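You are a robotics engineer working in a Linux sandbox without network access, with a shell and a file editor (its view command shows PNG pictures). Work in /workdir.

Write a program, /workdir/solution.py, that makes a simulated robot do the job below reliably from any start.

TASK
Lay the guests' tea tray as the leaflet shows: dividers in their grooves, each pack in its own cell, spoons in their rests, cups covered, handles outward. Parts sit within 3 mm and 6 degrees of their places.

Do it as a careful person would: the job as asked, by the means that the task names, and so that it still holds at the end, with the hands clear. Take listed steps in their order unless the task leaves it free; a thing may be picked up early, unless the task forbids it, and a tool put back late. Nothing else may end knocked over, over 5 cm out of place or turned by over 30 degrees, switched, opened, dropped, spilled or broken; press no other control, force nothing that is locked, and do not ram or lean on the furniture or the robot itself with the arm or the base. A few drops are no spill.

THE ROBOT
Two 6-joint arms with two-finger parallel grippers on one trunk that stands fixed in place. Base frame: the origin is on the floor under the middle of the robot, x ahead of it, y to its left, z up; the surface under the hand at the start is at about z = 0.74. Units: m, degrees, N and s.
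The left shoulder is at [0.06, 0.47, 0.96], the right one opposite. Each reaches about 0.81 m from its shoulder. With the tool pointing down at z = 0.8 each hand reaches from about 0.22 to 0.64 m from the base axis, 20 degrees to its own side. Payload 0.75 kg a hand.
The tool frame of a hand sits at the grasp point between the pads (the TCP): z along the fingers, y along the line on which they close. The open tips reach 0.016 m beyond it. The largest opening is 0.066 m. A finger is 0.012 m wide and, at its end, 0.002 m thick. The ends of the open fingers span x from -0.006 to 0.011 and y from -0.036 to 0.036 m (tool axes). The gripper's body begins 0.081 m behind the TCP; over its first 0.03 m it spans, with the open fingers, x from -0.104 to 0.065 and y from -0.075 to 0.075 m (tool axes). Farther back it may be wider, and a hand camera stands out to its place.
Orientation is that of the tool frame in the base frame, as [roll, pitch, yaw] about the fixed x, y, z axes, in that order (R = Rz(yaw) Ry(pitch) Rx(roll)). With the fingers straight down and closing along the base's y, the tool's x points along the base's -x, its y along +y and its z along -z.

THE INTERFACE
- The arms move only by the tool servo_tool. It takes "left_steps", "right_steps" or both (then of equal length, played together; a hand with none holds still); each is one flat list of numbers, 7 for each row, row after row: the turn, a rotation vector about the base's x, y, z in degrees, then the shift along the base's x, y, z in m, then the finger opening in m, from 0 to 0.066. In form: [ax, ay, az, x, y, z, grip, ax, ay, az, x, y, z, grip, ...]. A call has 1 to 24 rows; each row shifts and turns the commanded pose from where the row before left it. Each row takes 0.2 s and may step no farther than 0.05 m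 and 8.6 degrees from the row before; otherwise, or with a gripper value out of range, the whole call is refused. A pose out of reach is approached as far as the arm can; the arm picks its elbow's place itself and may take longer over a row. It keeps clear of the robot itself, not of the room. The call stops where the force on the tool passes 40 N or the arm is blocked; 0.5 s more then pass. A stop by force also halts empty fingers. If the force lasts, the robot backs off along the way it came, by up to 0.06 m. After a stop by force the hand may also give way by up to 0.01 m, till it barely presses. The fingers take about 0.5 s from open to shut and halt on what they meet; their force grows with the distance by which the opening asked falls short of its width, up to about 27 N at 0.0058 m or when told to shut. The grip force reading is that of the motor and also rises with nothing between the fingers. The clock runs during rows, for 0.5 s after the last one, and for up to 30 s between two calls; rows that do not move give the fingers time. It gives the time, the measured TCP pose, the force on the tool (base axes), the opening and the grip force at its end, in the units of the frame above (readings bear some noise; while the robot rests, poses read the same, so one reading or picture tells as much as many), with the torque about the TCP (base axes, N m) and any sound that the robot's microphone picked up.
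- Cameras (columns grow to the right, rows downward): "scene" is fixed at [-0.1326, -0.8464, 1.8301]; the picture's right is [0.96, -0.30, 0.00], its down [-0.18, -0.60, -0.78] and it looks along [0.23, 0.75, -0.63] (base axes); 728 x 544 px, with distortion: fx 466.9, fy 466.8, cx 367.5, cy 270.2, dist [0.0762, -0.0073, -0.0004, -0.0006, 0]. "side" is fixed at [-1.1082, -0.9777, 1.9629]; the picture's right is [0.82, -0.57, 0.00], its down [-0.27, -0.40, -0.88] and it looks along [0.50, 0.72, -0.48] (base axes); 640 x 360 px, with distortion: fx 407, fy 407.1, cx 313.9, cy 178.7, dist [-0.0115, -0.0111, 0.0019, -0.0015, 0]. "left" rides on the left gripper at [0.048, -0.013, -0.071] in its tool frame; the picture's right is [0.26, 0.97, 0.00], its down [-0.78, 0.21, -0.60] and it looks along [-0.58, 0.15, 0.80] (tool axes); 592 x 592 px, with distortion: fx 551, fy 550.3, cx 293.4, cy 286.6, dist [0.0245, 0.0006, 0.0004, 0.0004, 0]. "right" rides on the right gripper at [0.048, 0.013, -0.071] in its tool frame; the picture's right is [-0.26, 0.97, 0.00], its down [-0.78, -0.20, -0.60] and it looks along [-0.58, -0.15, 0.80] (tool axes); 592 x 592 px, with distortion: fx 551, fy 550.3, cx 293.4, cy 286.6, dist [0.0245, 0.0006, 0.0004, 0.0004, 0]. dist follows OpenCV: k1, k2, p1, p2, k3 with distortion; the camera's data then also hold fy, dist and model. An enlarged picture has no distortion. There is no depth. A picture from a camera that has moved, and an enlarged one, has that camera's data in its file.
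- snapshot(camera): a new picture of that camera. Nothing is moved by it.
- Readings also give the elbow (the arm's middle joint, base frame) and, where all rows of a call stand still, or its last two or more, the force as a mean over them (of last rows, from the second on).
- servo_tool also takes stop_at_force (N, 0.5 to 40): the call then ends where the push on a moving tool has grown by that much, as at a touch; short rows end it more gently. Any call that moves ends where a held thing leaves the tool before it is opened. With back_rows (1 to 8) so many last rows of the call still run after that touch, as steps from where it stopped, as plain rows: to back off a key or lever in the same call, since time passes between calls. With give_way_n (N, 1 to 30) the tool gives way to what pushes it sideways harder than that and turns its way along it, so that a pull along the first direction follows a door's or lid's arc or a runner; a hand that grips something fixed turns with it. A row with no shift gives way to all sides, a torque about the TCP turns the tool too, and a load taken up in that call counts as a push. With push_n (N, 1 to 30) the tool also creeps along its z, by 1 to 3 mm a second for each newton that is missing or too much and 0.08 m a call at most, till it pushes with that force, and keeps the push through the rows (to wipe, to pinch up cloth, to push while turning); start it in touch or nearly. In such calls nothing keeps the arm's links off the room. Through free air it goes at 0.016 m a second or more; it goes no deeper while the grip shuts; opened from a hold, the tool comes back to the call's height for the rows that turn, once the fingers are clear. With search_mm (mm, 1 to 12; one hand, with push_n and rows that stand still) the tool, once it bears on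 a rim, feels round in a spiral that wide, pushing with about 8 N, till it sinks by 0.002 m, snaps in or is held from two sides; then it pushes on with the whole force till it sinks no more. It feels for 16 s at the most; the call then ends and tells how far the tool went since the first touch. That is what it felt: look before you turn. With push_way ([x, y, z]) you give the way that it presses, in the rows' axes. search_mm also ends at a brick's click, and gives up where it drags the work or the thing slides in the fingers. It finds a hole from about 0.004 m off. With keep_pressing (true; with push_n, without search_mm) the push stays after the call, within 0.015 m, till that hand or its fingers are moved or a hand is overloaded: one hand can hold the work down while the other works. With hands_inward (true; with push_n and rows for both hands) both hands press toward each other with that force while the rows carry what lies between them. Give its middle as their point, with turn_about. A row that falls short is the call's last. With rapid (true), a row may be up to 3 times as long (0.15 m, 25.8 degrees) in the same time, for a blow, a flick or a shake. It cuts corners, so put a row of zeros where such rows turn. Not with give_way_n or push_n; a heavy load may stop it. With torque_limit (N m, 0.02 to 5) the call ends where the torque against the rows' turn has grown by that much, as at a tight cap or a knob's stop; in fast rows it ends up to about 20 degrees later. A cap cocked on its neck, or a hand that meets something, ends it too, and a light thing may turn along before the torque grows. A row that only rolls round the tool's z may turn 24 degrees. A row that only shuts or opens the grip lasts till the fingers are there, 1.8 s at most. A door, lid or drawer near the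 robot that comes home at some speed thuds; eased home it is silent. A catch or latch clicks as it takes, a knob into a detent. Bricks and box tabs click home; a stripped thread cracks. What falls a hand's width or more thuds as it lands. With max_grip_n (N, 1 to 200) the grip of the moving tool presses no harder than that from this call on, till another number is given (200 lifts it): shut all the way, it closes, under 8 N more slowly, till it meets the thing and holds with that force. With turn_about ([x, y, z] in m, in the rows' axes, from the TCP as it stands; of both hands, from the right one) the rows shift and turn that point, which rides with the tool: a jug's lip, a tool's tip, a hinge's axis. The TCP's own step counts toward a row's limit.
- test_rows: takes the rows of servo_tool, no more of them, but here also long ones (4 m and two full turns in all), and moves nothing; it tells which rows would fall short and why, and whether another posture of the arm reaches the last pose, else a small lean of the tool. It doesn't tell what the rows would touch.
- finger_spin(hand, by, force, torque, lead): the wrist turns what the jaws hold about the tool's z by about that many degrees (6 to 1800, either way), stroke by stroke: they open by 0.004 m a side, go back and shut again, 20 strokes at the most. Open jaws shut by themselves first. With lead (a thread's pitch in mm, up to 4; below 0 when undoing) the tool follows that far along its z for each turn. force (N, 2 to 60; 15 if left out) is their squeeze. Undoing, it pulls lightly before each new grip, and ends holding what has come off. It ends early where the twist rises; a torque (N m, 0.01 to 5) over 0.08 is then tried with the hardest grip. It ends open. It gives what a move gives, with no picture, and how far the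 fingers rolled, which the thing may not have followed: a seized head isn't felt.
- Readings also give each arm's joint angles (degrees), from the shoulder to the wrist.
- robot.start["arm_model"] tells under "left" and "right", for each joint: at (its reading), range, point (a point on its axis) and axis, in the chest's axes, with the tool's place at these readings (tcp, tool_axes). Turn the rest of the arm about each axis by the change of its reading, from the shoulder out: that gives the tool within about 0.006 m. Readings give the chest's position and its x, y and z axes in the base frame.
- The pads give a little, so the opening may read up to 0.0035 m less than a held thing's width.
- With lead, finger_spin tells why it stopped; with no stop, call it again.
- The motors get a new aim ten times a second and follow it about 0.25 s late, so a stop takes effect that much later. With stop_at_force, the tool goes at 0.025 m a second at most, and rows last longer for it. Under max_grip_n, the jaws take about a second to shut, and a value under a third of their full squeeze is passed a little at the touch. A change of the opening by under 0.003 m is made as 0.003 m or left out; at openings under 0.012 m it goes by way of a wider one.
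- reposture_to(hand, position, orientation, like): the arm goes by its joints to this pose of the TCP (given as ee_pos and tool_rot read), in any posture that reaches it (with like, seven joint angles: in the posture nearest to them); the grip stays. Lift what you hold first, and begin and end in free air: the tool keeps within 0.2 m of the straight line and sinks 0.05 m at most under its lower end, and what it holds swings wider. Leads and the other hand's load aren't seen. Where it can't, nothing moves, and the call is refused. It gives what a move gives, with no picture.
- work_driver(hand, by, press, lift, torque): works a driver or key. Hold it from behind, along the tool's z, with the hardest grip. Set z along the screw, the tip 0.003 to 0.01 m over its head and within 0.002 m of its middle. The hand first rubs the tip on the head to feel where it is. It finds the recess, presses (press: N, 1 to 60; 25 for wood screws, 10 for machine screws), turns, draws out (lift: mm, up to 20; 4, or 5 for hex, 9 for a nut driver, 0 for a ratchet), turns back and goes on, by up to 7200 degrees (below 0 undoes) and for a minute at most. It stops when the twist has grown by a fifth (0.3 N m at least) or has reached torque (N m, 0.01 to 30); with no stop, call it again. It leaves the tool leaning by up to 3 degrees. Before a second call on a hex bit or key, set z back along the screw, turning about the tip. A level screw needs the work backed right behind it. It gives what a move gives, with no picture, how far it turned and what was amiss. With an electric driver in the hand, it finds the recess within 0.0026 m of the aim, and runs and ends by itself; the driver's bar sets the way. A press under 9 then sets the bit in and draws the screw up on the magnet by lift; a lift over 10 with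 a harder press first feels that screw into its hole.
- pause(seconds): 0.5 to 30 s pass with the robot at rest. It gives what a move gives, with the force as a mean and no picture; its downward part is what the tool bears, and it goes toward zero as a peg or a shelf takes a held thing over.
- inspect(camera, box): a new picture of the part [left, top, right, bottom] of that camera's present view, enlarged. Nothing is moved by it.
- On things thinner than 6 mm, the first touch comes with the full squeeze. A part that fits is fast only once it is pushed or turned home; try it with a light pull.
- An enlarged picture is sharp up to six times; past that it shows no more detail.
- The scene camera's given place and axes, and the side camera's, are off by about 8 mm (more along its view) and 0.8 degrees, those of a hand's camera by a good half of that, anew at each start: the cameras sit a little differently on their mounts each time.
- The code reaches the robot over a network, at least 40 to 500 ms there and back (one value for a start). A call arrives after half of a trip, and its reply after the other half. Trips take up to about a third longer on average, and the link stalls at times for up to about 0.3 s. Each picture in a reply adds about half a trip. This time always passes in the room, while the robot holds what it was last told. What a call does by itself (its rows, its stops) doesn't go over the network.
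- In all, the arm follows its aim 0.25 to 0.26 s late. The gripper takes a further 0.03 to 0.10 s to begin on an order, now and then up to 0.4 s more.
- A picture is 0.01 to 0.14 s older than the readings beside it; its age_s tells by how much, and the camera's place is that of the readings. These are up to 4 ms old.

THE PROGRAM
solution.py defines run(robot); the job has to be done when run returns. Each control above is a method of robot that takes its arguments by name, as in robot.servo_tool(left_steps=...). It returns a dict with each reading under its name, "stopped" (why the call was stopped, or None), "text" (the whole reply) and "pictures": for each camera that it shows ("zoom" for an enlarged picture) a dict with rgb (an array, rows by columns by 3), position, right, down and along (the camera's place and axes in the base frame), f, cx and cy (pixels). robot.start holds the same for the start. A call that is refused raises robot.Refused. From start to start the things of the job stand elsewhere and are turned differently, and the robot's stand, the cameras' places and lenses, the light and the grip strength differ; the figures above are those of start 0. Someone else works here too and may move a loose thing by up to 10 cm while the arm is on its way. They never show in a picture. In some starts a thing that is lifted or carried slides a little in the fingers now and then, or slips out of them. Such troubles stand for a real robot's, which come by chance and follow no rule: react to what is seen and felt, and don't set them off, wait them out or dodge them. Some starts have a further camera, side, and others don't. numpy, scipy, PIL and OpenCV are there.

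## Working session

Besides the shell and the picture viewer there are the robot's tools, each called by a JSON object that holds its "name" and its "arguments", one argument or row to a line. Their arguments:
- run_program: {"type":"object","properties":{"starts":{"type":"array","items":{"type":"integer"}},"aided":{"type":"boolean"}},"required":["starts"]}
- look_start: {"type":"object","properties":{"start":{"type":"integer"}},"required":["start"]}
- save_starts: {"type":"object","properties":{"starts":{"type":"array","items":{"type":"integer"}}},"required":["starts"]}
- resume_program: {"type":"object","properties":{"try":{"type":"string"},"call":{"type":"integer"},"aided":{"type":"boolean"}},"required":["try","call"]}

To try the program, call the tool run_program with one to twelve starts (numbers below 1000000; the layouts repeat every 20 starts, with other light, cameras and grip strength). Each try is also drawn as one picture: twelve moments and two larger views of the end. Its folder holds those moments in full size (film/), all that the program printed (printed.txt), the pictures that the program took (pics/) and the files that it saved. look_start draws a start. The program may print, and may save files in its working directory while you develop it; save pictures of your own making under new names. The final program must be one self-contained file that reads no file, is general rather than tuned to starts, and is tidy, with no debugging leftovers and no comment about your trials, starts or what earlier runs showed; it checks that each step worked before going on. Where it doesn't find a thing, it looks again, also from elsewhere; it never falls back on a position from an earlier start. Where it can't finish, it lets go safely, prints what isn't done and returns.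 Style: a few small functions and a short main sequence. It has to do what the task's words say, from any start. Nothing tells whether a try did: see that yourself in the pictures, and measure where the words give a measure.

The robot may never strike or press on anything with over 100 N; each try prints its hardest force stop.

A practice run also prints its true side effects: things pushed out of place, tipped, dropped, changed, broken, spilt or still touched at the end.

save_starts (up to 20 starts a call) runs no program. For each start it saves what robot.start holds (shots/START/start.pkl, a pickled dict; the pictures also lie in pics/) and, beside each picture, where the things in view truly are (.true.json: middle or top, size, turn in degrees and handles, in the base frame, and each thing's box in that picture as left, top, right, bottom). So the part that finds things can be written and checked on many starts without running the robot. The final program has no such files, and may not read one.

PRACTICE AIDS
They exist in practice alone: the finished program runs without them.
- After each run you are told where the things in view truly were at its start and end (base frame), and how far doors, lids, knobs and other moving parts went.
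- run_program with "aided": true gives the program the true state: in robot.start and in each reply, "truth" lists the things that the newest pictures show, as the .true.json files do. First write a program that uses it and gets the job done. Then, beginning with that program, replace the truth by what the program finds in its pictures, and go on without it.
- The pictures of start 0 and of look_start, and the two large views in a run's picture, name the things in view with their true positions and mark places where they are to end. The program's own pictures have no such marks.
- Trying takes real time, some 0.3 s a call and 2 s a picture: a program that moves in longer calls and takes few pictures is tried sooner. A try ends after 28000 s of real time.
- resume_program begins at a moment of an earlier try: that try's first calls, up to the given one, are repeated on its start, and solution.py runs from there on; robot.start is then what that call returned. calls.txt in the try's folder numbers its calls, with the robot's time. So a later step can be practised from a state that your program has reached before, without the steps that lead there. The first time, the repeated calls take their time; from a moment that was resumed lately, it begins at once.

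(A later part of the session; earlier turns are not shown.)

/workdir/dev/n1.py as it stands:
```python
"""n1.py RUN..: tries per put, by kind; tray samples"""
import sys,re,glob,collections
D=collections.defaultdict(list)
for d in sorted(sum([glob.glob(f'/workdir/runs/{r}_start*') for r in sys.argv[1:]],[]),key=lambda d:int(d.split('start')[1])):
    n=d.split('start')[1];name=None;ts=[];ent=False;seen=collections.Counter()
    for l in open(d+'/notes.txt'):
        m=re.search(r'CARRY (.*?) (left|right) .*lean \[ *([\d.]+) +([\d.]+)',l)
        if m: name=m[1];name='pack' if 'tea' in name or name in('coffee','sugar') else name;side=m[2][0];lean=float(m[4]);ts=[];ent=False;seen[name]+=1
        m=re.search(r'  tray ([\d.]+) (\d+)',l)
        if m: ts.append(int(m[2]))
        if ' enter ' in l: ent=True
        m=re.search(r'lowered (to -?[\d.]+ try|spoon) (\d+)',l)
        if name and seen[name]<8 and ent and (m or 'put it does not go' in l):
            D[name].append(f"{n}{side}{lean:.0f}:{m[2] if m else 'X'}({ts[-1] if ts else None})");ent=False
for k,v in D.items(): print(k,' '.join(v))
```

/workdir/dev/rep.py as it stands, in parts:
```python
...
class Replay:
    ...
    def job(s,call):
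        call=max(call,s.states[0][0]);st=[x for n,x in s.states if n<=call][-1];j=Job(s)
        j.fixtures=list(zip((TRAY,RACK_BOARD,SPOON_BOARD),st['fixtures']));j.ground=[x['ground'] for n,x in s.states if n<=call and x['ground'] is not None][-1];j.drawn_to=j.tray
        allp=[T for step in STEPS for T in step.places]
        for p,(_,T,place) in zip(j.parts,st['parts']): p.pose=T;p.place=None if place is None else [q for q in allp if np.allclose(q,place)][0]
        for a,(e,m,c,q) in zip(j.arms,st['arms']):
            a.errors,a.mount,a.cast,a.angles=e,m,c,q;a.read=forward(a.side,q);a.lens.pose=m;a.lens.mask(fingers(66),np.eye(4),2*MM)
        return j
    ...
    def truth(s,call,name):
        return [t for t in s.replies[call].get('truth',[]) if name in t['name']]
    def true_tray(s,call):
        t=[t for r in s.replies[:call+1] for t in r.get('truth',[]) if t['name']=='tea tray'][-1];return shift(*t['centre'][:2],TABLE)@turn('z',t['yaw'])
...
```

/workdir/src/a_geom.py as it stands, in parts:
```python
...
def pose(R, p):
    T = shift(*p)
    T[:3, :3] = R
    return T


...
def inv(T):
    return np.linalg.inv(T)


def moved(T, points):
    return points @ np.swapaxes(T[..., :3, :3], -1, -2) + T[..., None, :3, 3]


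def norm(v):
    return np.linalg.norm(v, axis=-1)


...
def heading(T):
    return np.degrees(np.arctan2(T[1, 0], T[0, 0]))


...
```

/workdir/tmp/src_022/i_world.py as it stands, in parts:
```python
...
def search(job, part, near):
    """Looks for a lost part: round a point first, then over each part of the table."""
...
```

```bash
cd /workdir && python dev/sum.py 029 | cut -c1-420
```

```text
029_start20 2401s 1155c carries 19 slips 2 trouble 2 reviews 42 short 0  bottle:unseen spoon:[1.2 2.9 2. ] y2 t6 tea cup:[162.4  96.2   1. ] y-1 t90 cover:[  0.8 -12.3  -6. ] y0 t43 cover:[-4.  1. 26.] y0 t1 worst 2.2 | CRASH TimeoutError: cap;cpu 604 s, 250 MB;
029_start22 1064s 821c carries 19 slips 0 trouble 0 reviews 8 short 0  bottle:unseen worst 2.5 | cpu 73 s, 251 MB;
029_start24 2400s 1811c carries 35 slips 1 trouble 14 reviews 52 short 0  divider:[37.7 -0.1  0. ] y0 t0 breakfast:[-3.5 -0.4  0. ] y1 t0 bottle:unseen cover:[-215.6    0.8   -0. ] y0 t0 worst 2.6 | CRASH TimeoutError: cap;cpu 241 s, 269 MB;
029_start25 1306s 903c carries 25 slips 0 trouble 0 reviews 13 short 0  bottle:unseen spoon:[-1.4 -5.5  3. ] y-1 t6 worst 2.0 | Not done: spoon;cpu 92 s, 249 MB;
029_start27 1586s 1401c carries 24 slips 0 trouble 3 reviews 11 short 0  bottle:unseen worst 2.3 | cpu 120 s, 294 MB;
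029_start28 2401s 2154c carries 22 slips 0 trouble 6 reviews 28 short 0  tea cup:[-2.2 -2.7  0. ] y12 t0 cover:[-3.4 -2.2 -0. ] y0 t0 cover:[-199.6   31.8   11. ] y0 t5 worst 2.2 | CRASH TimeoutError: cap;cpu 154 s, 267 MB;
029_start29 2400s 1989c carries 31 slips 0 trouble 7 reviews 38 short 0  bottle:unseen milk:[-2.6  0.6  0. ] y0 t0 spoon:[ 0.4 -5.1  4. ] y82 t90 spoon:[-0.6 -2.2  4. ] y84 t90 tea cup:[16.9 29.5 20. ] y-5 t1 cover:[190.4 423.7 -62. ] y0 t0 cover:[-25.6 423.7 -62. ] y0 t0 worst 2.1 | CRASH TimeoutError: cap;cpu 214 s, 263 MB;
029_start30 920s 764c carries 17 slips 0 trouble 0 reviews 8 short 0  bottle:unseen cover:[ 2.3  2.3 -0. ] y0 t0 worst 2.3 | cpu 62 s, 250 MB;
029_start31 1153s 984c carries 20 slips 2 trouble 3 reviews 11 short 0  breakfast:[2. 2. 0.] y0 t0 bottle:unseen worst 2.3 | cpu 80 s, 257 MB;
029_start32 1872s 1150c carries 26 slips 0 trouble 2 reviews 31 short 5  bottle:unseen spoon:[-3.5 -2.8  4. ] y-83 t90 tea cup:[0.7 1.  0. ] y-5 t0 cover:[-1.9  2.9 -0. ] y0 t0 worst 2.6 | Not done: spoon;Not done: cup;cpu 337 s, 256 MB;
```

```bash
cd /workdir && for n in 20 24 25; do echo "== $n"; grep -E "CARRY|TROUBLE|pull |located|SHORT|calibrated|lowered" runs/029_start$n/notes.txt | sed -E 's/stopped in row [0-9]+ \((left|right) hand\): //; s/; the commanded pose is now the measured one//; s/mm\[.*deg\[.*//; s/ +/ /g' | awk 'NR>14' | grep -vE "lowered to -?[0-2]\.[0-9]+ try [12] " | cut -c1-120 | head -60; done
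```

```text
== 20
 83 #41 located cover 0.63 [ 347.43 -359.22 748.9 ] 0.30
 83 #41 located milk 0.65 [424.78 503.5 748.89] 0.32
 83 #41 located milk 0.64 [370.5 503.2 748.55] 1.26
 83 #41 pull [-45. -30. 0.]
 83 #41 pull grip left 43.28 [ 16.96 117. 38.16] 10.00
 150 #63 CARRY divider left 1.30 [0.48 0.33] 0.34 [ 0.32 -0.06] 0.00 lean [7.67 8. ] 56.50 
 242 #141 lowered to 0.20 try 5 
 245 #144 CARRY divider left 1.10 [0.49 0.48] 0.32 [ 0.32 -0.02] 0.00 lean [0.32 0. ] 56.50 
 326 #207 lowered to 0.93 try 4 
 330 #210 CARRY divider left 1.00 [0.48 0.41] 1.38 [0.31 0.02] 0.00 lean [1.38 0. ] 56.50 
 383 #247 CARRY green tea left 1.34 [0.59 0.37] 0.42 [ 0.33 -0.08] 0.00 lean [8.13 8. ] 48 
 422 #273 lowered to 28.82 try 1 
 439 #288 CARRY breakfast tea left 1.01 [0.59 0.5 ] 0.60 [ 0.32 -0.04] 0.00 lean [7.88 8. ] 48 
 479 #312 CARRY coffee left 0.95 [0.58 0.31] 0.61 [ 0.32 -0. ] 0.00 lean [8.13 8. ] 48 
 520 #340 CARRY sugar left 0.80 [0.59 0.43] 0.40 [0.31 0.04] 0.00 lean [0.4 0. ] 48 
 564 #368 lowered to 28.20 try 1 
 601 #397 CARRY bottle right 2.72 [ 0.5 -0.17] 0.20 [0.3 0.16] 0.00 lean [32.09 32. ] 52.20 
 685 #452 CARRY milk left 1.60 [0.42 0.5 ] 0.32 [0.46 0.07] 0.00 lean [0.32 0. ] 34.50 
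 726 #481 CARRY milk left 1.46 [0.37 0.5 ] 1.26 [0.4 0.07] 0.00 lean [1.26 0. ] 34.50 
 771 #509 CARRY spoon right 7.64 [ 0.38 -0.16] 1.31 [0.42 0.12] 24.00 lean [16.37 28.58] 9 press
 836 #552 lowered spoon 2 
 839 #555 CARRY spoon right 2.44 [ 0.38 -0.22] 0.80 [0.44 0.02] 12.00 lean [ 8.01 14.39] 9 
 924 #626 lowered spoon 4 
 953 #640 CARRY spoon left 2.03 [0.44 0.02] 4.52 [0.44 0.02] 0.00 lean [12.52 8. ] 9 
1013 #691 lowered spoon 3 
1031 #702 CARRY cup right 7.20 [ 0.62 -0.3 ] 13.80 [ 0.44 -0.04] 0.00 lean [11.13 24. ] 60 
1075 #729 CARRY cup left 1.89 [ 0.44 -0.04] 0.13 [0.41 0.18] 0.00 lean [16.06 16. ] 60 
1100 #741 TROUBLE in put the held thing left the tool 0.00 [428.78 106.73 864.36]
1103 #743 TROUBLE ('cup',) the held thing left the tool
1828 #942 CARRY cup right 9.25 [ 0.61 -0.14] 15.80 [ 0.44 -0.04] 0.00 lean [18.46 32. ] 60 
1880 #968 CARRY cup left 2.41 [ 0.44 -0.04] 0.14 [0.41 0.18] 0.00 lean [15.91 16. ] 60 
1904 #982 TROUBLE in put the held thing left the tool 0.00 [438.3 -37.12 854.65]
1907 #984 TROUBLE ('cup',) the held thing left the tool
1931 #995 located cup 0.55 [438.28 -37.02 750.46] 0.14
1931 #995 located milk 0.42 [403.92 67.04 751.19] 4.51
2232 #1091 CARRY cup left 2.50 [ 0.44 -0.04] 0.17 [0.41 0.18] 0.00 lean [23.84 24. ] 60 
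2355 #1140 CARRY cover right 6.69 [ 0.46 -0.31] 0.23 [0.41 0.18] 0.00 lean [48.18 48. ] 16 
== 24
 72 #42 located cover 0.62 [ 518.39 -302.65 748.66] 0.34
 72 #42 located milk 0.59 [586.39 410.78 748.41] 0.27
 72 #42 located milk 0.50 [398.38 566.96 748.69] 0.58
 72 #42 pull [-150. -45. 0.]
 72 #42 pull grip left 10.43 [ 24.5 -117. 36.5] 0.00
 140 #67 CARRY divider left 1.29 [0.52 0.37] 0.70 [0.52 0.14] 0.00 lean [0.7 0. ] 56.50 
 166 #89 CARRY divider left 1.16 [0.53 0.52] 0.27 [0.52 0.18] 0.00 lean [0.27 0. ] 56.50 
 182 #97 TROUBLE in put the held thing left the tool 0.00 [563.28 313.17 855.74]
 184 #99 TROUBLE ('divider',) the held thing left the tool
 342 #193 CARRY divider left 1.54 [0.52 0.45] 0.33 [0.52 0.18] 0.00 lean [7.68 8. ] 56.50 
 402 #254 lowered to -0.08 try 4 
 448 #281 CARRY sugar left 1.36 [0.63 0.48] 0.72 [0.53 0.12] 0.00 lean [7.76 8. ] 48 
 489 #317 CARRY coffee left 1.27 [0.63 0.35] 0.42 [0.52 0.16] 0.00 lean [8.4 8. ] 48 
 524 #350 CARRY breakfast tea left 9.95 [0.69 0.56] 12.10 [0.46 0.38] 0.00 lean [24. 32.] 32 
 552 #371 CARRY breakfast tea left 0.74 [0.46 0.38] 0.56 [0.52 0.2 ] 0.00 lean [7.61 8. ] 48 
 587 #402 CARRY green tea left 4.13 [0.68 0.42] 14.78 [0.51 0.23] 0.00 lean [31.54 40. ] 48 
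 637 #441 CARRY bottle right 1.92 [ 0.52 -0.18] 0.15 [ 0.53 -0.01] 0.00 lean [23.86 24. ] 52.20 
 693 #483 CARRY milk left 1.45 [0.4 0.57] 0.34 [0.44 0.09] 0.00 lean [0.34 0. ] 34.50 
 729 #513 CARRY milk left 1.56 [0.59 0.41] 0.33 [0.38 0.09] 0.00 lean [0.33 0. ] 34.50 
 771 #546 CARRY spoon right 7.17 [ 0.41 -0.14] 1.46 [0.4 0.14] 24.00 lean [22.85 33.43] 9 
 802 #565 lowered spoon 1 
 804 #568 TROUBLE ('spoon',) it does not stand where it was put
 824 #578 located spoon 0.55 [401.8 135.57 774.66] 54.74
 824 #578 CARRY spoon right 24.67 [0.4 0.14] 54.74 [0.4 0.14] 48.00 lean [35.87 42.35] 3 
 861 #605 lowered spoon 1 
 864 #608 CARRY spoon right 2.43 [ 0.41 -0.19] 2.44 [0.41 0.04] 0.00 lean [15.48 16. ] 9 
 891 #632 lowered spoon 1 
 912 #645 located divider 0.55 [516.39 214.52 758.84] 0.35
 912 #645 CARRY spoon left 1.02 [0.4 0.14] 1.82 [0.4 0.14] 0.00 lean [1.82 0. ] 9 
 924 #654 TROUBLE ('spoon',) it is not where it was
 954 #671 located divider 0.75 [583.93 275.14 753.43] 78.88
1127 #760 CARRY spoon left 1.84 [0.41 0.04] 1.46 [0.4 0.14] 0.00 lean [7.05 8. ] 9 
1389 #1082 TROUBLE in put it does not go in 9.00 [398.21 139.29 790.56]
1408 #1103 lowered spoon 1 
1411 #1105 TROUBLE ('spoon',) it does not go in
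1423 #1113 located spoon 0.68 [396.49 138.8 771.57] 0.35
1473 #1140 located spoon 0.63 [411.38 42.01 773.26] 0.61
1473 #1140 CARRY spoon left 4.41 [0.4 0.14] 0.55 [0.4 0.14] 0.00 lean [23.94 24. ] 9 
1539 #1210 lowered spoon 6 
1542 #1213 CARRY spoon left 6.07 [0.41 0.14] 0.63 [0.4 0.14] 0.00 lean [31.4 32. ] 9 
1563 #1235 lowered spoon 1 
1566 #1238 CARRY spoon left 1.52 [0.41 0.04] 0.61 [0.41 0.04] 0.00 lean [8.61 8. ] 9 
1583 #1251 TROUBLE ('spoon',) the grip missed
1615 #1268 located spoon 0.58 [413.21 42.82 777.91] 89.78
1615 #1268 CARRY spoon left 23.15 [0.41 0.04] 89.78 [0.41 0.04] 48.00 lean [ 4.85 42.35] 3 
1632 #1278 TROUBLE in put the tray is not where it was 2.50 [414.67 44.61 793.27]
1644 #1286 TROUBLE ('spoon',) the tray is not where it was
1659 #1294 CARRY spoon left 29.61 [0.41 0.04] 90.33 [0.41 0.04] 48.00 lean [ 4.95 42.35] 3 
1686 #1309 TROUBLE in put the tray is not where it was 2.50 [416.85 43.48 793.35]
1696 #1315 TROUBLE ('spoon',) the tray is not where it was
1711 #1323 CARRY spoon left 35.40 [0.41 0.04] 89.86 [0.41 0.04] 48.00 lean [14.08 43.86] 3 
1740 #1338 TROUBLE in put the tray is not where it was 2.50 [417.55 43.48 795.58]
1748 #1343 lowered to -4.64 try 1 
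1750 #1345 TROUBLE ('spoon',) the tray is not where it was
1763 #1353 CARRY spoon left 40.97 [0.41 0.04] 87.58 [0.41 0.04] 48.00 lean [ 6.67 42.35] 3 
1785 #1365 TROUBLE in put the tray is not where it was 2.50 [416.23 45.31 793.56]
1793 #1370 lowered to -3.00 try 1 
1795 #1372 TROUBLE ('spoon',) the tray is not where it was
1810 #1380 CARRY spoon left 46.88 [0.41 0.04] 85.62 [0.41 0.04] 48.00 lean [14.8 43.86] 3 
1837 #1395 TROUBLE in put the tray is not where it was 2.50 [415.46 44.71 791.49]
== 25
 71 #41 located cover 0.53 [ 480.28 -298.32 748.79] 0.27
 71 #41 located milk 0.65 [365.5 359.62 748.55] 0.43
 71 #41 located milk 0.66 [345.75 443.37 754.21] 80.58
 71 #41 pull [-45. -15. 0.]
 71 #41 pull grip left 10.05 [-167. -95.82 35.6 ] 10.00
 139 #65 CARRY divider left 0.96 [0.51 0.33] 0.26 [0.46 0.18] 0.00 lean [0.26 0. ] 56.50 
 168 #87 CARRY divider left 0.95 [0.52 0.48] 0.57 [0.42 0.19] 0.00 lean [0.57 0. ] 56.50 
 202 #114 CARRY divider left 0.93 [0.51 0.4 ] 0.41 [0.38 0.19] 0.00 lean [0.41 0. ] 56.50 
 249 #148 CARRY sugar left 0.94 [0.62 0.43] 0.25 [0.48 0.18] 0.00 lean [0.25 0. ] 48 
 284 #173 CARRY coffee left 1.03 [0.61 0.3 ] 0.13 [0.44 0.18] 0.00 lean [0.13 0. ] 48 
 321 #204 CARRY breakfast tea left 1.03 [0.62 0.5 ] 0.17 [0.4 0.19] 0.00 lean [7.87 8. ] 48 
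 356 #232 CARRY green tea left 1.07 [0.62 0.37] 0.15 [0.37 0.19] 0.00 lean [7.95 8. ] 48 
 406 #270 CARRY bottle right 6.00 [ 0.53 -0.17] 0.29 [ 0.35 -0.06] 0.00 lean [8.1 8. ] 52.20 
 432 #287 CARRY bottle left 1.37 [ 0.35 -0.06] 0.09 [0.6 0.15] 0.00 lean [16.04 16. ] 52.20 
 485 #324 CARRY milk left 2.72 [0.37 0.36] 0.43 [0.47 0.02] 0.00 lean [7.69 8. ] 34.50 
 516 #348 CARRY milk left 10.58 [0.35 0.44] 80.58 [0.39 0.41] 80.00 lean [7.43 8. ] 34.50 
 539 #362 CARRY milk left 5.74 [0.39 0.41] 80.24 [0.48 0.08] 0.00 lean [42.15 40. ] 34.50 
 588 #393 CARRY spoon right 5.25 [ 0.43 -0.14] 2.16 [0.53 0.04] 12.00 lean [31.4 33.95] 9 
 630 #422 lowered spoon 1 
 633 #425 CARRY spoon right 2.49 [ 0.42 -0.2 ] 3.04 [0.43 0.06] 0.00 lean [15.66 16. ] 9 
 666 #451 lowered spoon 1 
 692 #464 CARRY spoon right 6.64 [0.52 0.04] 0.70 [0.53 0.04] 0.00 lean [39.35 40. ] 9 
 732 #495 lowered spoon 1 
 757 #508 CARRY spoon right 6.60 [0.53 0.04] 0.34 [0.53 0.04] 0.00 lean [39.67 40. ] 9 
 838 #575 lowered spoon 6 
 840 #578 CARRY spoon left 7.04 [0.52 0.04] 0.69 [0.52 0.04] 12.00 lean [32.68 33.95] 9 
 880 #608 lowered spoon 1 
 899 #619 CARRY cup right 6.50 [ 0.64 -0.11] 13.00 [0.58 0.04] 0.00 lean [47.02 48. ] 60 
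 936 #648 CARRY cup right 6.05 [ 0.61 -0.34] 0.22 [ 0.37 -0.04] 0.00 lean [0.22 0. ] 60 
 959 #665 CARRY cup left 1.32 [ 0.37 -0.04] 0.14 [0.37 0.08] 0.00 lean [7.92 8. ] 60 
1008 #701 CARRY cover right 4.36 [ 0.38 -0.35] 19.97 [0.58 0.04] 0.00 lean [28.72 48. ] 16 
1066 #748 CARRY cover right 1.41 [ 0.48 -0.3 ] 0.27 [0.37 0.08] 0.00 lean [15.73 16. ] 16 
1112 #782 CARRY spoon right 9.12 [0.53 0.05] 0.93 [0.53 0.04] 0.00 lean [40.63 40. ] 9 
1150 #804 lowered spoon 1 
1173 #817 CARRY spoon right 8.32 [0.53 0.04] 0.25 [0.53 0.04] 12.00 lean [40.19 41.47] 9 
1209 #843 lowered spoon 1 
1232 #856 CARRY spoon right 8.98 [0.53 0.04] 1.24 [0.53 0.04] 12.00 lean [32.85 33.95] 9 press
1274 #886 lowered spoon 1 
```

```bash
cd /workdir && cat > dev/sp.py <<'E'
"""sp.py RUN..: every spoon put: my estimates against truth"""
from rep import *
import re
for run in sys.argv[1:]:
    R=Replay(run);L=open(R.run+'/notes.txt').read().splitlines();out=[]
    for i,l in enumerate(L):
        m=re.search(r'CARRY spoon (\w).*\] ([\d.]+) lean \[ *([\d.]+) +([\d.]+) *\] (\d+) ?(p?)',l)
        if m: c=f'{m[1]} roll{float(m[2]):.0f} lean{float(m[4]):.0f} w{m[5]}{m[6]}'
        m=re.search(r'#(\d+) +lowered spoon (\d+) mm(\[.*?\]) deg(\[.*?\])',l)
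        if m:
            n=int(m[1]);tt=R.true_tray(n+3);es=[]
            for t in R.truth(n+3,'spoon'):
                p=moved(inv(tt),np.array([t['centre']]))[0]*1e3;es.append((p-(np.sign(p[0])*50,-45.5,33),t))
            cf=[x for x in L[i+1:i+4] if 'confirm' in x or ' off ' in x];hd=[x for x in L[:i] if ' held ' in x][-1].split('held')[1].split()[0];tr=[x for x in L[:i] if '  tray ' in x][-1].split('tray')[1].split()[:2]
            tool=np.array(R.replies[n][('left' if c[0]=='l' else 'right')+'_ee_pos'])
            e,t=min(es,key=lambda e:norm(np.array(e[1]['centre'])-tool)) if es else (None,{})
            print(run[-2:],n,c,'try',m[2],m[3],m[4],'held',hd,'tray',*tr,'| est',*[re.sub(r' +',' ',x.split('off spoon')[1]) for x in cf if 'off spoon' in x][:1],'| true',e.round(1) if es else None,t.get('tilt',0))
E
cd dev && python sp.py 029_start{20,22,25,27,28,29,30,31,32} 2>&1 | cut -c1-175
```

```text
20 552 r roll24 lean29 w9p try 2 [0.3 -0.2 1.5] [-0.3 -0.2 -0.0] held 0.55 tray 0.48 31 | est  [ 0.23 -0.8 -0.01] 0.48 | true [-0.3 -0.9  0. ] 0
20 626 r roll12 lean14 w9 try 4 [1.0 -0.0 2.1] [-0.0 -0.2 0.0] held 0.55 tray 0.43 30 | est  [-0.95 -1.83 -0.07] 0.48 | true [-1.2 -2.6  2. ] 6
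20 691 l roll0 lean8 w9 try 3 [-0.4 -0.5 2.8] [0.5 -0.9 -0.1] held 0.58 tray 0.42 37 | est  [ 0.06 -1.5 0.01] 0.39 | true [-0.1 -1.7  0. ] 0
22 475 r roll12 lean20 w9 try 2 [0.3 -0.1 1.4] [0.2 -0.1 -0.6] held 0.49 tray 0.41 30 | est | true [ 1.1 -0.4  0. ] 0
22 542 l roll0 lean0 w9 try 6 [0.3 -0.0 3.0] [-0.5 0.7 0.2] held 0.53 tray 0.30 30 | est  [-0.13 -1.46 0.05] 1.19 | true [0.5 0.1 0. ] 0
22 580 r roll12 lean20 w9 try 1 [-0.6 1.2 1.4] [-0.4 -0.1 -0.1] held 0.50 tray 0.39 21 | est  [-0.4 0.9 0.04] 0.51 | true [0.9 1.6 0. ] 0
25 422 r roll12 lean34 w9 try 1 [-0.1 -0.3 0.8] [-0.3 0.2 0.3] held 0.45 tray 0.38 24 | est  [ 0.04 -1.29 -0.17] 0.96 | true [-0.7 -3.4  0. ] 0
25 451 r roll0 lean16 w9 try 1 [-0.2 0.3 2.9] [-0.3 0.2 0.1] held 0.44 tray 0.31 32 | est  [-0.4 -1.14 -0.15] 0.53 | true [-1.3 -1.1  0. ] 0
25 495 r roll0 lean40 w9 try 1 [-0.1 0.3 2.1] [0.1 0.2 0.3] held 0.52 tray 0.11 26 | est  [ 0.01 -1.38 -0.22] 0.89 | true [-0.7 -3.4  0. ] 0
25 575 r roll0 lean40 w9 try 6 [0.8 -0.2 2.5] [0.4 0.6 -0.4] held 0.52 tray 0.47 38 | est  [ 0.58 -2.41 -0.3 ] 1.00 | true [-0.4 -5.4  0. ] 0
25 608 l roll12 lean34 w9 try 1 [0.0 1.4 0.4] [1.1 0.7 -0.2] held 0.55 tray 0.54 43 | est  [ 0.24 1.52 -0.2 ] 1.07 | true [-0.7  2.7  0. ] 0
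25 804 r roll0 lean40 w9 try 1 [-0.0 -0.4 1.7] [-0.4 0.3 0.2] held 0.36 tray 0.44 43 | est  [ 0.06 -0.7 -0.22] 0.66 | true [-0.7 -3.4  0. ] 0
25 843 r roll12 lean41 w9 try 1 [1.0 0.2 1.9] [-0.4 0.2 0.2] held 0.51 tray 0.10 20 | est  [ 0.79 -0.46 -0.15] 1.36 | true [ 0.1 -2.3  0. ] 0
25 886 r roll12 lean34 w9p try 1 [1.2 -0.5 1.0] [-1.1 0.5 0.4] held 0.44 tray 0.15 33 | est  [-0.23 -0.09 0.04] 2.01 | true [-1.4 -5.5  3. ] 6
27 1091 r roll0 lean24 w9 try 2 [-0.1 -0.1 2.4] [0.4 -0.2 -0.2] held 0.52 tray 0.52 33 | est | true [-1.6 -2.2  0. ] 0
27 1116 l roll0 lean8 w9 try 1 [0.6 -0.3 1.4] [-0.4 -0.6 -0.0] held 0.51 tray 0.25 10 | est  [-0.59 -0.16 -0.06] 0.49 | true [-1.6 -0.7  0. ] 0
27 1145 r roll12 lean34 w9p try 1 [0.3 0.8 0.1] [0.3 -0.4 -0.1] held 0.68 tray 0.37 29 | est  [-0.48 -1.3 0.03] 0.18 | true [-0.6 -1.3  0. ] 0
28 577 r roll12 lean14 w9 try 1 [0.8 -0.8 1.4] [-0.0 -0.0 -0.0] held 0.47 tray 0.18 6 | est  [ 1.03 -0.43 0.02] 0.53 | true [ 1.4 -0.8  0. ] 0
28 598 r roll0 lean8 w9 try 1 [0.6 0.2 1.9] [-0.5 -0.5 -0.1] held 0.44 tray 0.27 9 | est  [0.44 1.2 0.04] 0.74 | true [0.5 1.7 0. ] 0
29 1230 r roll24 lean29 w9 try 1 [0.6 2.8 0.6] [0.7 -0.4 0.6] held 0.46 tray 0.36 66 | est | true [-1.   3.8  4. ] 90
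29 1545 l roll0 lean32 w9p try 1 [0.1 -0.5 1.2] [-0.1 -0.2 -0.1] held 0.55 tray 0.57 39 | est  [-0.69 0.79 0.06] 0.59 | true [ 1.4 -5.   3. ] 41
29 1567 l roll48 lean44 w3 try 1 [2.0 0.2 1.9] [0.1 0.0 -0.0] held 0.45 tray 0.55 59 | est  [0.09 0.14 0.03] 0.46 | true [-0.6 -2.2  4. ] 90
30 597 r roll0 lean0 w9 try 2 [-0.7 0.5 1.3] [0.3 -0.3 0.1] held 0.54 tray 0.42 52 | est  [-1.04 0.71 0.02] 0.86 | true [-1.5  1.7  0. ] 0
30 623 r roll0 lean8 w9 try 1 [-0.5 -0.4 1.9] [0.1 -0.7 0.1] held 0.60 tray 0.37 21 | est  [-1.13 -0.1 0.02] 0.43 | true [-0.4  0.2  0. ] 0
31 820 r roll12 lean14 w9 try 1 [-2.2 0.9 4.5] [0.2 0.1 0.2] held 0.41 tray 0.19 8 | est  [-1.05 1.12 0.08] 0.88 | true [-0.3  2.1  0. ] 0
31 841 r roll0 lean8 w9 try 1 [0.1 0.0 2.7] [-0.1 -0.4 0.1] held 0.42 tray 0.23 9 | est  [-0.54 0.91 0.11] 0.73 | true [-0.3  0.8  0. ] 0
32 553 r roll24 lean24 w9 try 1 [-0.5 -0.3 1.4] [-0.1 -0.3 -0.5] held 0.47 tray 0.30 15 | est  [-0.98 -1.95 -0.12] 0.90 | true [-0.4 -3.1  0. ] 0
32 585 r roll0 lean8 w9 try 1 [-1.2 -0.2 3.7] [-0.1 -0.3 -0.4] held 0.49 tray 0.29 13 | est  [-1.12 0.18 0.08] 0.97 | true [0.4 0.7 0. ] 0
32 618 l roll0 lean0 w9 try 1 [0.0 0.2 2.2] [-0.8 0.1 0.5] held 0.44 tray 0.20 7 | est  [ 0.85 -0.93 -0.1 ] 0.93 | true [ 2.1 -0.5  2. ] 6
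32 653 l roll0 lean0 w9 try 1 [-0.2 0.1 2.4] [-0.8 0.3 0.1] held 0.43 tray 0.17 6 | est  [ 1.04 -0.48 -0.02] 0.68 | true [ 2.3 -1.4  2. ] 6
32 1019 l roll12 lean20 w9p try 1 [-0.9 0.2 2.3] [-0.8 0.5 -0.2] held 0.39 tray 0.34 24 | est  [-0.04 -3.54 -0.16] 1.22 | true [ 0.1 -5.   0. ] 0
32 1064 l roll12 lean14 w9p try 1 [-1.2 -1.3 0.1] [-0.3 0.1 -0.3] held 0.49 tray 0.24 13 | est  [-3.23 -0.16 0. ] 0.37 | true [-1.6 -2.3  3. ] 45
```

```bash
cd /workdir && cat > dev/tl.sh <<'E'
#!/bin/bash
# tl.sh RUN from to : condensed timeline
awk -v a=$2 -v b=$3 '{n=substr($2,2)+0} n>=a && n<=b' /workdir/runs/$1/notes.txt | grep -E "${4:-CARRY|TROUBLE|pull |located|SHORT|lowered}" | sed -E 's/stopped in row [0-9]+ \((left|right) hand\): //; s/; the commanded pose is now the measured one//; s/ +/ /g; s/^ ?[0-9]+ //; s/np.float64//g' | cut -c1-${5:-125}
E
chmod +x dev/tl.sh; python dev/n1.py 029; for n in 27 28 29; do echo == $n; dev/tl.sh 029_start$n 0 3000 "TROUBLE|CARRY (cup|cover)" | head -22; done
```

```text
divider 20l8:5(50) 20l0:4(152) 20l0:2(172) 22l0:4(233) 22l0:1(258) 22l0:1(230) 24l0:1(251) 24l8:4(243) 25l0:1(240) 25l0:1(293) 25l0:1(240) 27l32:X(37) 27l24:1(250) 27r32:1(33) 27l40:4(275) 27l56:1(31) 28l0:6(246) 28l0:1(281) 28l0:1(233) 29r48:1(8) 29r48:2(30) 29r48:13(35) 29r48:1(28) 30l16:5(193) 30l8:1(264) 30l0:3(283) 31l16:3(181) 31l8:13(249) 31l0:6(255) 32l0:1(226) 32l0:4(267) 32l0:4(237)
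pack 20l8:1(13) 20l8:2(16) 20l8:1(20) 20l8:1(6) 20l0:1(112) 20l0:2(78) 22l0:1(101) 22l0:1(12) 22l8:1(123) 22l8:1(113) 22l8:2(84) 24l8:1(37) 24l8:1(86) 24l8:1(147) 24l40:1(179) 25l0:1(81) 25l0:1(125) 25l8:1(118) 25l8:1(109) 27r32:1(10) 27r32:4(0) 27r24:2(19) 27r24:3(23) 27r24:5(20) 27l32:1(125) 27l32:2(108) 27l8:2(113) 28l8:4(13) 28l8:2(79) 28l8:1(107) 28l8:1(113) 28l8:2(88) 29r40:2(0) 29r24:1(177) 29r16:1(3) 29r16:X(18) 30l24:1(13) 30l8:1(104) 30l8:2(97) 30l8:1(122) 30l48:2(147) 31l24:1(24) 31l8:1(111) 31l8:3(110) 31l8:2(129) 31l8:1(107) 32l0:2(86) 32l8:1(147) 32l8:2(95) 32l56:1(28) 32l8:1(103)
bottle 20r32:2(41) 22r24:1(23) 24r24:1(14) 25l16:1(34) 27r0:2(76) 28r8:3(23) 29r0:2(71) 30r0:2(40) 31r8:3(19) 32r0:1(139)
milk 20l0:1(145) 20l0:1(155) 22l0:4(133) 22l48:1(95) 24l0:1(141) 24l0:1(177) 25l8:1(131) 25l40:1(67) 27l0:1(129) 27l0:1(140) 28l0:1(165) 28l0:1(155) 29l8:3(106) 29l8:1(162) 30l8:1(67) 30l0:4(133) 31l0:1(126) 31l16:1(25) 32l0:1(96) 32l8:1(98)
spoon 20r29:2(31) 20r14:4(30) 20l8:3(37) 22r20:2(30) 22l0:6(30) 22r20:1(21) 24r33:1(54) 24r42:1(88) 24r16:1(11) 24l8:X(47) 24l8:1(20) 24l24:6(39) 24l32:1(60) 25r34:1(24) 25r16:1(32) 25r40:1(26) 25r40:6(38) 25l34:1(43) 25r40:1(43) 25r41:1(20) 27r24:2(33) 27l8:1(10) 27r34:1(29) 28r14:1(6) 28r8:1(9) 29r29:1(66) 29r8:X(None) 29l32:1(39) 29l44:1(59) 30r0:2(52) 30r8:1(21) 31r14:1(8) 31r8:1(9) 32r24:1(15) 32r8:1(13) 32l0:1(7) 32l0:1(6) 32l20:1(24) 32l14:1(13)
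cup 20r24:1(51) 20r32:1(81) 20l24:1(76) 22r24:1(83) 22l0:1(158) 22r16:2(67) 24r8:1(122) 24l8:1(103) 24r40:2(48) 25r48:1(19) 25l8:1(47) 27l24:1(10) 27r16:2(82) 27r16:3(91) 28r0:1(80) 28r0:X(85) 28r8:1(202) 28l16:1(13) 28r0:1(138) 28r0:3(135) 29r16:2(93) 29l32:2(16) 29r16:2(41) 29r16:3(44) 30r16:1(9) 30r32:1(49) 31r24:1(88) 31r32:1(45) 32r40:1(20) 32r16:1(79) 32r16:8(2)
cover 22r8:2(58) 22l0:1(34) 22r8:1(52) 24r8:2(47) 24l8:2(59) 25r48:2(7) 25r16:1(33) 27r48:2(0) 27r16:2(54) 28r32:2(18) 28r32:X(20) 28r24:2(87) 28r32:X(4) 30r16:3(30) 30r8:1(97) 31r24:1(14) 31r0:1(72) 32r40:2(70) 32r0:1(71)
== 27
#410 TROUBLE in put it does not go in 55.80 [467.71 -26.02 839.73]
#439 TROUBLE ('divider',) the force on the tool passed its limit at 40 N (the readings are from after the stop)
#859 TROUBLE ('coffee',) the tray is not where it was
#870 TROUBLE ('sugar',) it is not where it was
#1159 CARRY cup right 6.83 [ 0.59 -0.41] 0.20 [ 0.33 -0.13] 0.00 lean [0.2 0. ] 60 
#1181 CARRY cup left 2.19 [ 0.33 -0.13] 0.06 [0.52 0.11] 0.00 lean [23.95 24. ] 60 
#1209 CARRY cup right 6.54 [ 0.61 -0.29] 0.41 [ 0.39 -0.13] 0.00 lean [7.95 8. ] 60 
#1231 CARRY cup right 1.74 [ 0.39 -0.13] 0.04 [0.3 0.11] 0.00 lean [15.96 16. ] 60 
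#1300 CARRY cover right 6.38 [ 0.49 -0.42] 0.24 [0.51 0.11] 0.00 lean [47.82 48. ] 16 
#1351 CARRY cover right 1.77 [ 0.36 -0.46] 0.06 [0.3 0.11] 0.00 lean [16.01 16. ] 16 
== 28
#486 TROUBLE ('milk',) it is not where it was
#609 CARRY cup right 6.18 [ 0.58 -0.4 ] 0.05 [ 0.37 -0.08] 0.00 lean [0.05 0. ] 60 
#952 TROUBLE in put it does not go in 58.10 [374.93 -79.08 813.65]
#959 TROUBLE ('cup',) it does not go in
#967 CARRY cup right 6.38 [ 0.58 -0.4 ] 0.05 [ 0.37 -0.08] 0.00 lean [0.05 0. ] 60 
#971 TROUBLE ('cup',) it is not where it was
#979 CARRY cup right 6.45 [ 0.56 -0.21] 0.17 [ 0.37 -0.08] 0.00 lean [8.07 8. ] 60 
#998 CARRY cup left 1.58 [ 0.37 -0.08] 0.14 [0.35 0.14] 0.00 lean [16.12 16. ] 60 
#1027 CARRY cup right 0.56 [ 0.57 -0.38] 0.27 [ 0.37 -0.08] 0.00 lean [0.27 0. ] 60 
#1074 CARRY cover right 2.06 [ 0.43 -0.41] 19.94 [0.35 0.14] 0.00 lean [12.2 32. ] 16 
#1354 TROUBLE in put it does not go in 16.10 [353.57 135.27 846.65]
#1363 TROUBLE ('cover',) it does not go in
#1373 CARRY cover right 2.34 [ 0.43 -0.41] 19.94 [0.35 0.14] 0.00 lean [ 5.72 24. ] 16 
#1418 TROUBLE ('cover',) it does not stand where it was put
#1538 CARRY cover right 2.67 [ 0.33 -0.41] 18.23 [0.35 0.14] 0.00 lean [17.71 32. ] 16 
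#1932 TROUBLE in put it does not go in 16.30 [362.93 128.74 849.82]
#1941 TROUBLE ('cover',) the force on the tool passed its limit at 44 N (the readings are from after the stop)
#1951 CARRY cover right 4.16 [ 0.33 -0.4 ] 0.50 [0.35 0.14] 0.00 lean [32.24 32. ] 16 
== 29
#141 TROUBLE ('divider',) the grip missed
#901 TROUBLE in put it does not go in 46.30 [540.78 -61.96 855.41]
#908 TROUBLE ('coffee',) it does not go in
#919 TROUBLE ('coffee',) it is not where it was
#1158 TROUBLE ('milk',) it is not where it was
#1233 TROUBLE ('spoon',) it does not stand where it was put
#1485 TROUBLE in put it does not go in 9.00 [ 304.57 -184.64 762.1 ]
#1493 TROUBLE ('spoon',) it does not go in
#1749 TROUBLE ('spoon',) the grip missed
#1831 CARRY cup right 8.94 [ 0.62 -0.22] 0.28 [0.39 0.07] 0.00 lean [15.77 16. ] 60 
#1874 CARRY cup left 3.14 [0.39 0.07] 0.18 [0.6 0.05] 0.00 lean [31.89 32. ] 60 
#1912 CARRY cup right 3.64 [ 0.66 -0.34] 0.17 [0.38 0.07] 0.00 lean [16.14 16. ] 60 
```

```bash
cd /workdir && dev/tl.sh 029_start28 609 690 "." 130 | head -48; echo; dev/tl.sh 029_start28 1074 1125 "." 130 | head -30; cd dev; python - <<'E'
from rep import *
R=Replay('029_start28')
for n in (608,640,660,700,800,900,950,1073,1100,1120,1200):
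    tt=R.true_tray(n);print(n,tt[:2,3],round(heading(tt)),[(t['name'][:7],(moved(inv(tt),np.array([t['centre']]))[0]*1e3).round(1),t['yaw'],t.get('tilt',0)) for t in R.truth(n,'cup') if t['centre'][1]>-0.15])
E
```

```text
#609 fixture 0 [(0.7), (0.7)] mm[-0.3 0.3 0.2] deg[-0.0 0.0 0.0]
#609 confirm divider 0.48 63 mm[-0.0 0.1 -0.1] deg[0.0 0.1 0.1]
#609 confirm divider 0.58 68 mm[-0.3 0.3 0.0] deg[0.1 -0.0 0.7]
#609 confirm divider 0.53 63 mm[0.1 -0.3 0.1] deg[-0.0 -0.1 0.3]
#609 confirm green tea 0.63 152 mm[-0.4 0.1 -0.1] deg[0.0 0.5 0.1]
#609 confirm breakfast tea 0.70 218 mm[-0.0 0.1 -0.0] deg[0.1 0.1 -0.2]
#609 confirm coffee 0.71 240 mm[0.2 0.1 0.0] deg[-0.0 -0.1 0.1]
#609 confirm sugar 0.66 289 mm[0.2 0.3 -0.1] deg[0.1 -0.2 -0.3]
#609 confirm bottle 0.57 522 mm[-0.1 -0.3 -0.2] deg[-0.0 0.1 0.0]
#609 confirm milk 0.81 235 mm[-0.1 -0.1 0.1] deg[-0.2 0.3 -0.0]
#609 confirm milk 0.82 231 mm[0.0 -0.1 0.2] deg[-0.4 0.2 -0.0]
#609 confirm spoon 0.61 506 mm[-0.1 -0.2 0.1] deg[-0.4 0.2 -0.3]
#609 confirm spoon 0.60 418 mm[0.1 -0.1 0.5] deg[-0.8 -0.3 -0.4]
#609 off divider [-0.51 0.83 0.12] 0.49
#609 off divider [-1.5 -0.11 0.13] 2.48
#609 off divider [ 0.51 -0.51 -0.15] 1.95
#609 off green tea [-1.75 1.28 0.17] 3.77
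#609 off breakfast tea [-2.01 0.74 0.12] 0.59
#609 off coffee [-1.22 0.36 0.11] 0.14
#609 off sugar [-1.14 1.28 0.19] 0.32
#609 off bottle [ 1.46 -0.48 -0.16] 0.23
#609 off milk [-0.61 -1.11 0.69] 0.09
#609 off milk [-0.89 -0.14 0.9 ] 0.09
#609 off spoon [ 0.97 -0.67 0.15] 0.46
#609 off spoon [0.5 1.06 0.5 ] 0.84
#609 CARRY cup right 6.18 [ 0.58 -0.4 ] 0.05 [ 0.37 -0.08] 0.00 lean [0.05 0. ] 60 
#611 confirm cup 0.65 81 mm[0.8 0.5 0.5] deg[-0.2 -0.1 -0.1]
#616 trim 3 [-2.19 -1.11 0.77] [ 0.02 -1.29 -0.39]
#617 confirm cup 0.67 95 mm[0.4 0.4 0.1] deg[0.3 -0.2 -0.0]
#618 trim 0 [-0.68 0.89 0.07] [ 0. -1.14 -0.44]
#619 gripped 58.60 mm[0.9 -0.4 0.9] deg[-0.1 0.2 0.1]
#621 held 0.52 1 mm[0.2 0.0 0.3] deg[-0.2 0.1 -0.2]
#621 tray 0.49 92 mm[0.3 0.4 0.0] deg[0.0 -0.0 -0.1]
#623 held 0.56 1 mm[0.0 -0.0 -0.0] deg[-0.0 -0.0 0.1]
#623 tray 0.53 80 mm[0.0 -0.2 -0.0] deg[-0.0 0.0 0.1]
#630 trim 7 [-0.15 -0.27 -0.33] [ 0.01 -1.32 -0.39]
#631 enter [-1.89 -1.45 -3.86] [-2.2 -2.2 -0.2]
#632 lower mm[-2.6 -1.5 3.0] deg[-0.5 0.1 -0.2] [-0.3 -0.6 13.6]
#633 lower mm[-2.0 -1.8 2.7] deg[-0.6 0.1 -0.5] [-3.5 -6. 9. ]
#633 lowered to 2.68 try 1 mm[-2.0 -1.8 2.7] deg[-0.6 0.1 -0.5]
#635 trim 1 [ 0.77 -3.26 1.89] [ 0.03 -1.49 -0.24]
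#636 held 0.46 10 mm[5.0 3.9 1.1] deg[3.9 -4.9 -0.0]
#636 tray 0.56 86 mm[-0.2 -0.3 -0.0] deg[-0.0 0.0 0.0]
#647 trim 9 [-1.78 0.36 -0.21] [-0.62 -0.75 -0.52]
#648 enter [-1.76 2.05 2.41] [-10.5 -8.3 18.3]
#649 enter [-3.19 2.14 0.36] [-11.5 -9.9 20.1]
#651 trim 1 [-3.48 -1.51 -0.46] [-0.9 -0.89 -0.52]
#652 held 0.52 10 mm[-5.4 -3.6 -0.2] deg[-3.3 5.3 -0.2]

#1074 fixture 0 [(0.67), (0.67)] mm[0.1 0.1 0.1] deg[-0.0 0.0 -0.0]
#1074 confirm divider 0.46 39 mm[-0.3 0.0 0.3] deg[0.2 -0.0 -0.0]
#1074 confirm divider 0.56 74 mm[0.1 -0.4 0.5] deg[-0.1 0.3 -0.3]
#1074 confirm divider 0.55 66 mm[0.1 -0.3 0.5] deg[-0.1 0.1 -0.2]
#1074 confirm green tea 0.68 146 mm[-0.8 0.1 -0.6] deg[0.1 -0.3 0.0]
#1074 confirm breakfast tea 0.69 197 mm[-0.3 -0.0 0.2] deg[0.1 0.2 0.1]
#1074 confirm coffee 0.68 245 mm[-0.2 0.0 0.2] deg[0.3 0.1 0.1]
#1074 confirm sugar 0.69 300 mm[1.0 -0.5 1.1] deg[0.2 -0.3 -0.2]
#1074 confirm bottle 0.58 532 mm[-0.2 -0.3 0.1] deg[-0.3 0.0 0.1]
#1074 confirm milk 0.80 254 mm[0.3 -0.3 0.1] deg[-0.2 -0.1 -0.0]
#1074 confirm milk 0.81 230 mm[0.1 0.1 0.2] deg[0.1 0.2 -0.0]
#1074 confirm spoon 0.63 492 mm[-0.1 0.2 0.1] deg[0.1 1.3 0.0]
#1074 confirm spoon 0.63 447 mm[0.2 -0.2 0.6] deg[-0.2 0.6 0.2]
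#1074 confirm cup 0.68 276 mm[-0.4 -0.4 0.7] deg[-0.0 0.2 0.0]
#1074 confirm cup 0.74 432 mm[-0.1 -0.5 0.3] deg[-0.4 0.1 0.5]
#1074 off divider [-0.79 0.86 0.4 ] 0.61
#1074 off divider [-1.39 -0.5 0.59] 2.14
#1074 off divider [ 0.63 -0.84 0.34] 2.15
#1074 off green tea [-2.57 1.35 -0.41] 3.52
#1074 off breakfast tea [-2.26 0.72 0.31] 0.78
#1074 off coffee [-1.42 0.4 0.26] 0.41
#1074 off sugar [-1.43 1.1 0.35] 0.39
#1074 off bottle [ 0.88 0.43 -0.15] 0.17
#1074 off milk [-0.75 -1.33 0.6 ] 0.28
#1074 off milk [-1.14 -0.27 0.61] 0.28
#1074 off spoon [ 0.84 -0.43 0.24] 1.80
#1074 off spoon [0.48 1.15 0.6 ] 1.00
#1074 off cup [-0.57 -0.19 0.85] 0.41
#1074 off cup [-0.97 -0.15 0.8 ] 1.54
#1074 CARRY cover right 2.06 [ 0.43 -0.41] 19.94 [0.35 0.14] 0.00 lean [12.2 32. ] 16 
608 [0.397 0.025] -88 []
640 [0.397 0.025] -88 [('tea cup', array([101.4, -48.6,  47. ]), 153.0, 2)]
660 [0.397 0.025] -88 [('tea cup', array([103.4, -46.6,  49. ]), 153.0, 2)]
700 [0.397 0.025] -88 [('tea cup', array([102.3, -50.6,  47. ]), 155.0, 1)]
800 [0.397 0.025] -88 [('tea cup', array([101.3, -49.6,  49. ]), 155.0, 2)]
900 [0.397 0.025] -88 [('tea cup', array([101.4, -48.6,  48. ]), 155.0, 2)]
950 [0.397 0.026] -88 [('tea cup', array([102.4, -46.6,  49. ]), 154.0, 3)]
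1073 [0.397 0.026] -88 [('tea cup', array([-118.5,  -40.9,   43. ]), 93.0, 0), ('tea cup', array([118.7, -39.2,  43. ]), -86.0, 0)]
1100 [0.397 0.026] -88 [('tea cup', array([-118.5,  -40.9,   43. ]), 93.0, 0), ('cup cov', array([-108.5,  -40.2,   92. ]), -113.0, 1), ('tea cup', array([118.7, -39.2,  43. ]), -86.0, 0)]
1120 [0.397 0.026] -88 [('tea cup', array([-118.5,  -39.9,   43. ]), 94.0, 0), ('cup cov', array([-107.5,  -41.3,   88. ]), -113.0, 1), ('tea cup', array([118.7, -39.2,  43. ]), -86.0, 0)]
1200 [0.397 0.026] -88 [('tea cup', array([-118.5,  -41.9,   43. ]), 96.0, 0), ('cup cov', array([-108.5,  -41.2,   91. ]), -112.0, 1), ('tea cup', array([118.7, -39.2,  43. ]), -86.0, 0)]
```

```bash
cd /workdir && dev/tl.sh 029_start28 1075 1135 "." 110 | head -40; grep -E "located cup" runs/029_start28/notes.txt | head -3; cd dev; python - <<'E'
from rep import *
R=Replay('029_start28');j=R.job(45)
print([(p.pose[:2,3],round(heading(p.pose))) for p in j.parts if p.name=='cup'])
tt=R.true_tray(1100)
print([(n,[round(t['centre'][2]*1e3-740) for t in R.truth(n,'cover') if t['centre'][1]>0]) for n in range(1090,1135) if R.truth(n,'cover')])
E
```

```text
#1076 confirm cover 0.38 102 mm[0.2 0.2 -0.4] deg[-0.1 -0.3 -0.0]
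#1077 trim 0 [ 1.25 -1.07 -0.52] [-0.01 -0.93 -0.33]
#1078 confirm cover 0.37 103 mm[0.2 0.1 0.4] deg[0.1 0.0 -0.0]
#1079 trim 0 [-0.47 -0.4 0.86] [-0.05 -1.1 -0.09]
#1080 gripped 16.20 mm[0.9 -1.5 -0.1] deg[0.1 0.1 0.1]
#1083 held 0.54 1 mm[1.7 -0.2 -0.1] deg[-0.4 -0.4 -0.0]
#1083 tray 0.42 20 mm[0.5 0.1 -0.0] deg[0.0 -0.0 0.0]
#1085 held 0.54 1 mm[0.3 -0.1 -0.1] deg[-0.1 -0.3 -0.0]
#1085 tray 0.40 19 mm[-0.2 0.1 0.0] deg[0.0 0.0 -0.0]
#1094 trim 9 [-0.1 -0.19 0.27] [-0.02 -1.71 -0.35]
#1095 enter [0.45 0.82 1.89] [1.3 0.9 1.1]
#1096 enter [0.36 1.36 1.31] [0. 0.6 2.1]
#1098 trim 1 [-0.05 0.96 -1.8 ] [-0.02 -1.64 -0.58]
#1099 held 0.55 1 mm[-0.0 0.0 0.0] deg[0.0 -0.1 -0.0]
#1099 tray 0.43 18 mm[0.0 0.4 -0.0] deg[0.0 -0.0 -0.0]
#1099 trim 0 [-0.03 0.18 0.33] [-0.02 -1.64 -0.58]
#1100 enter [0.55 0.72 2.04] [-1.2 -1.1 1.3]
#1101 enter [-0.4 -0.16 -2.65] [-3.4 -6.2 0. ]
#1102 lower mm[2.4 -0.3 3.1] deg[-0.1 -0.7 0.1] [-2.5 -5.3 0.9]
#1102 lowered to 3.14 try 2 mm[2.0 0.1 3.1] deg[-0.1 -0.7 0.1]
#1104 trim 1 [ 0.28 -1.99 1.02] [-0.02 -1.74 -0.47]
#1105 held 0.54 1 mm[-0.0 0.0 0.0] deg[0.0 -0.0 -0.0]
#1105 tray 0.47 24 mm[0.3 -0.6 -0.0] deg[0.0 -0.0 0.1]
#1106 trim 1 [-0.25 0.23 -0.17] [-0.02 -1.7 -0.51]
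#1107 enter [-0.35 0.48 2.31] [-0.1 -1.2 0.5]
#1108 enter [0.2 0.7 0.72] [0.6 1.8 1.2]
#1110 trim 1 [ 1.02 -0.18 0.16] [ 0.01 -1.73 -0.51]
#1111 held 0.54 1 mm[-0.0 0.0 0.0] deg[0.0 0.0 -0.0]
#1111 tray 0.40 17 mm[-0.2 0.2 0.0] deg[0.0 0.0 -0.0]
#1121 trim 9 [-0.17 0.37 -1.18] [ 0.01 -1.44 -0.47]
#1122 enter [1.26 2.13 2.69] [-1.1 -1.7 3.1]
#1123 enter [1.25 2.15 2.69] [-1.8 -3.5 3.3]
#1125 trim 1 [-0.13 -1.66 -0.19] [ 0.01 -1.6 -0.33]
#1126 held 0.55 1 mm[0.3 0.1 -0.0] deg[0.1 -0.5 -0.0]
#1126 tray 0.43 22 mm[0.1 -0.3 -0.0] deg[0.0 -0.0 0.0]
#1131 trim 4 [ 0.11 0.07 -0.07] [ 0.05 -1.45 -0.45]
#1132 enter [-0.38 -0.63 -1.21] [-1. -0.8 1.8]
#1133 enter [-0.07 -0.71 -2.33] [-2.7 -5.3 3.4]
#1135 trim 1 [-0.32 -1.31 1.1 ] [ 0.05 -1.57 -0.34]
  78 #42  located cup 0.62 [ 561.32 -211.42  748.38] 0.17
  78 #42  located cup 0.60 [ 577.39 -399.47  748.88] 0.08
1141 #979  located cup 0.53 [ 571.17 -384.82  749.12] 0.27
[(array([ 0.562, -0.212]), -93), (array([ 0.578, -0.4  ]), -158)]
[(1090, [90]), (1091, [91]), (1092, [91]), (1093, [91]), (1094, [92]), (1095, [92]), (1096, [91]), (1097, [90]), (1098, [94]), (1099, [96]), (1100, [92]), (1101, [87]), (1102, [87]), (1103, [90]), (1104, [90]), (1105, [90]), (1106, [90]), (1107, [89]), (1108, [88]), (1109, [90]), (1110, [91]), (1111, [91]), (1112, [93]), (1113, [91]), (1114, [91]), (1115, [91]), (1116, [89]), (1117, [87]), (1118, [90]), (1119, [89]), (1120, [88]), (1121, [91]), (1122, [90]), (1123, [90]), (1124, [87]), (1125, [89]), (1126, [89]), (1127, [93]), (1128, [89]), (1129, [91]), (1130, [91]), (1131, [89]), (1132, [86]), (1133, [85]), (1134, [91])]
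```

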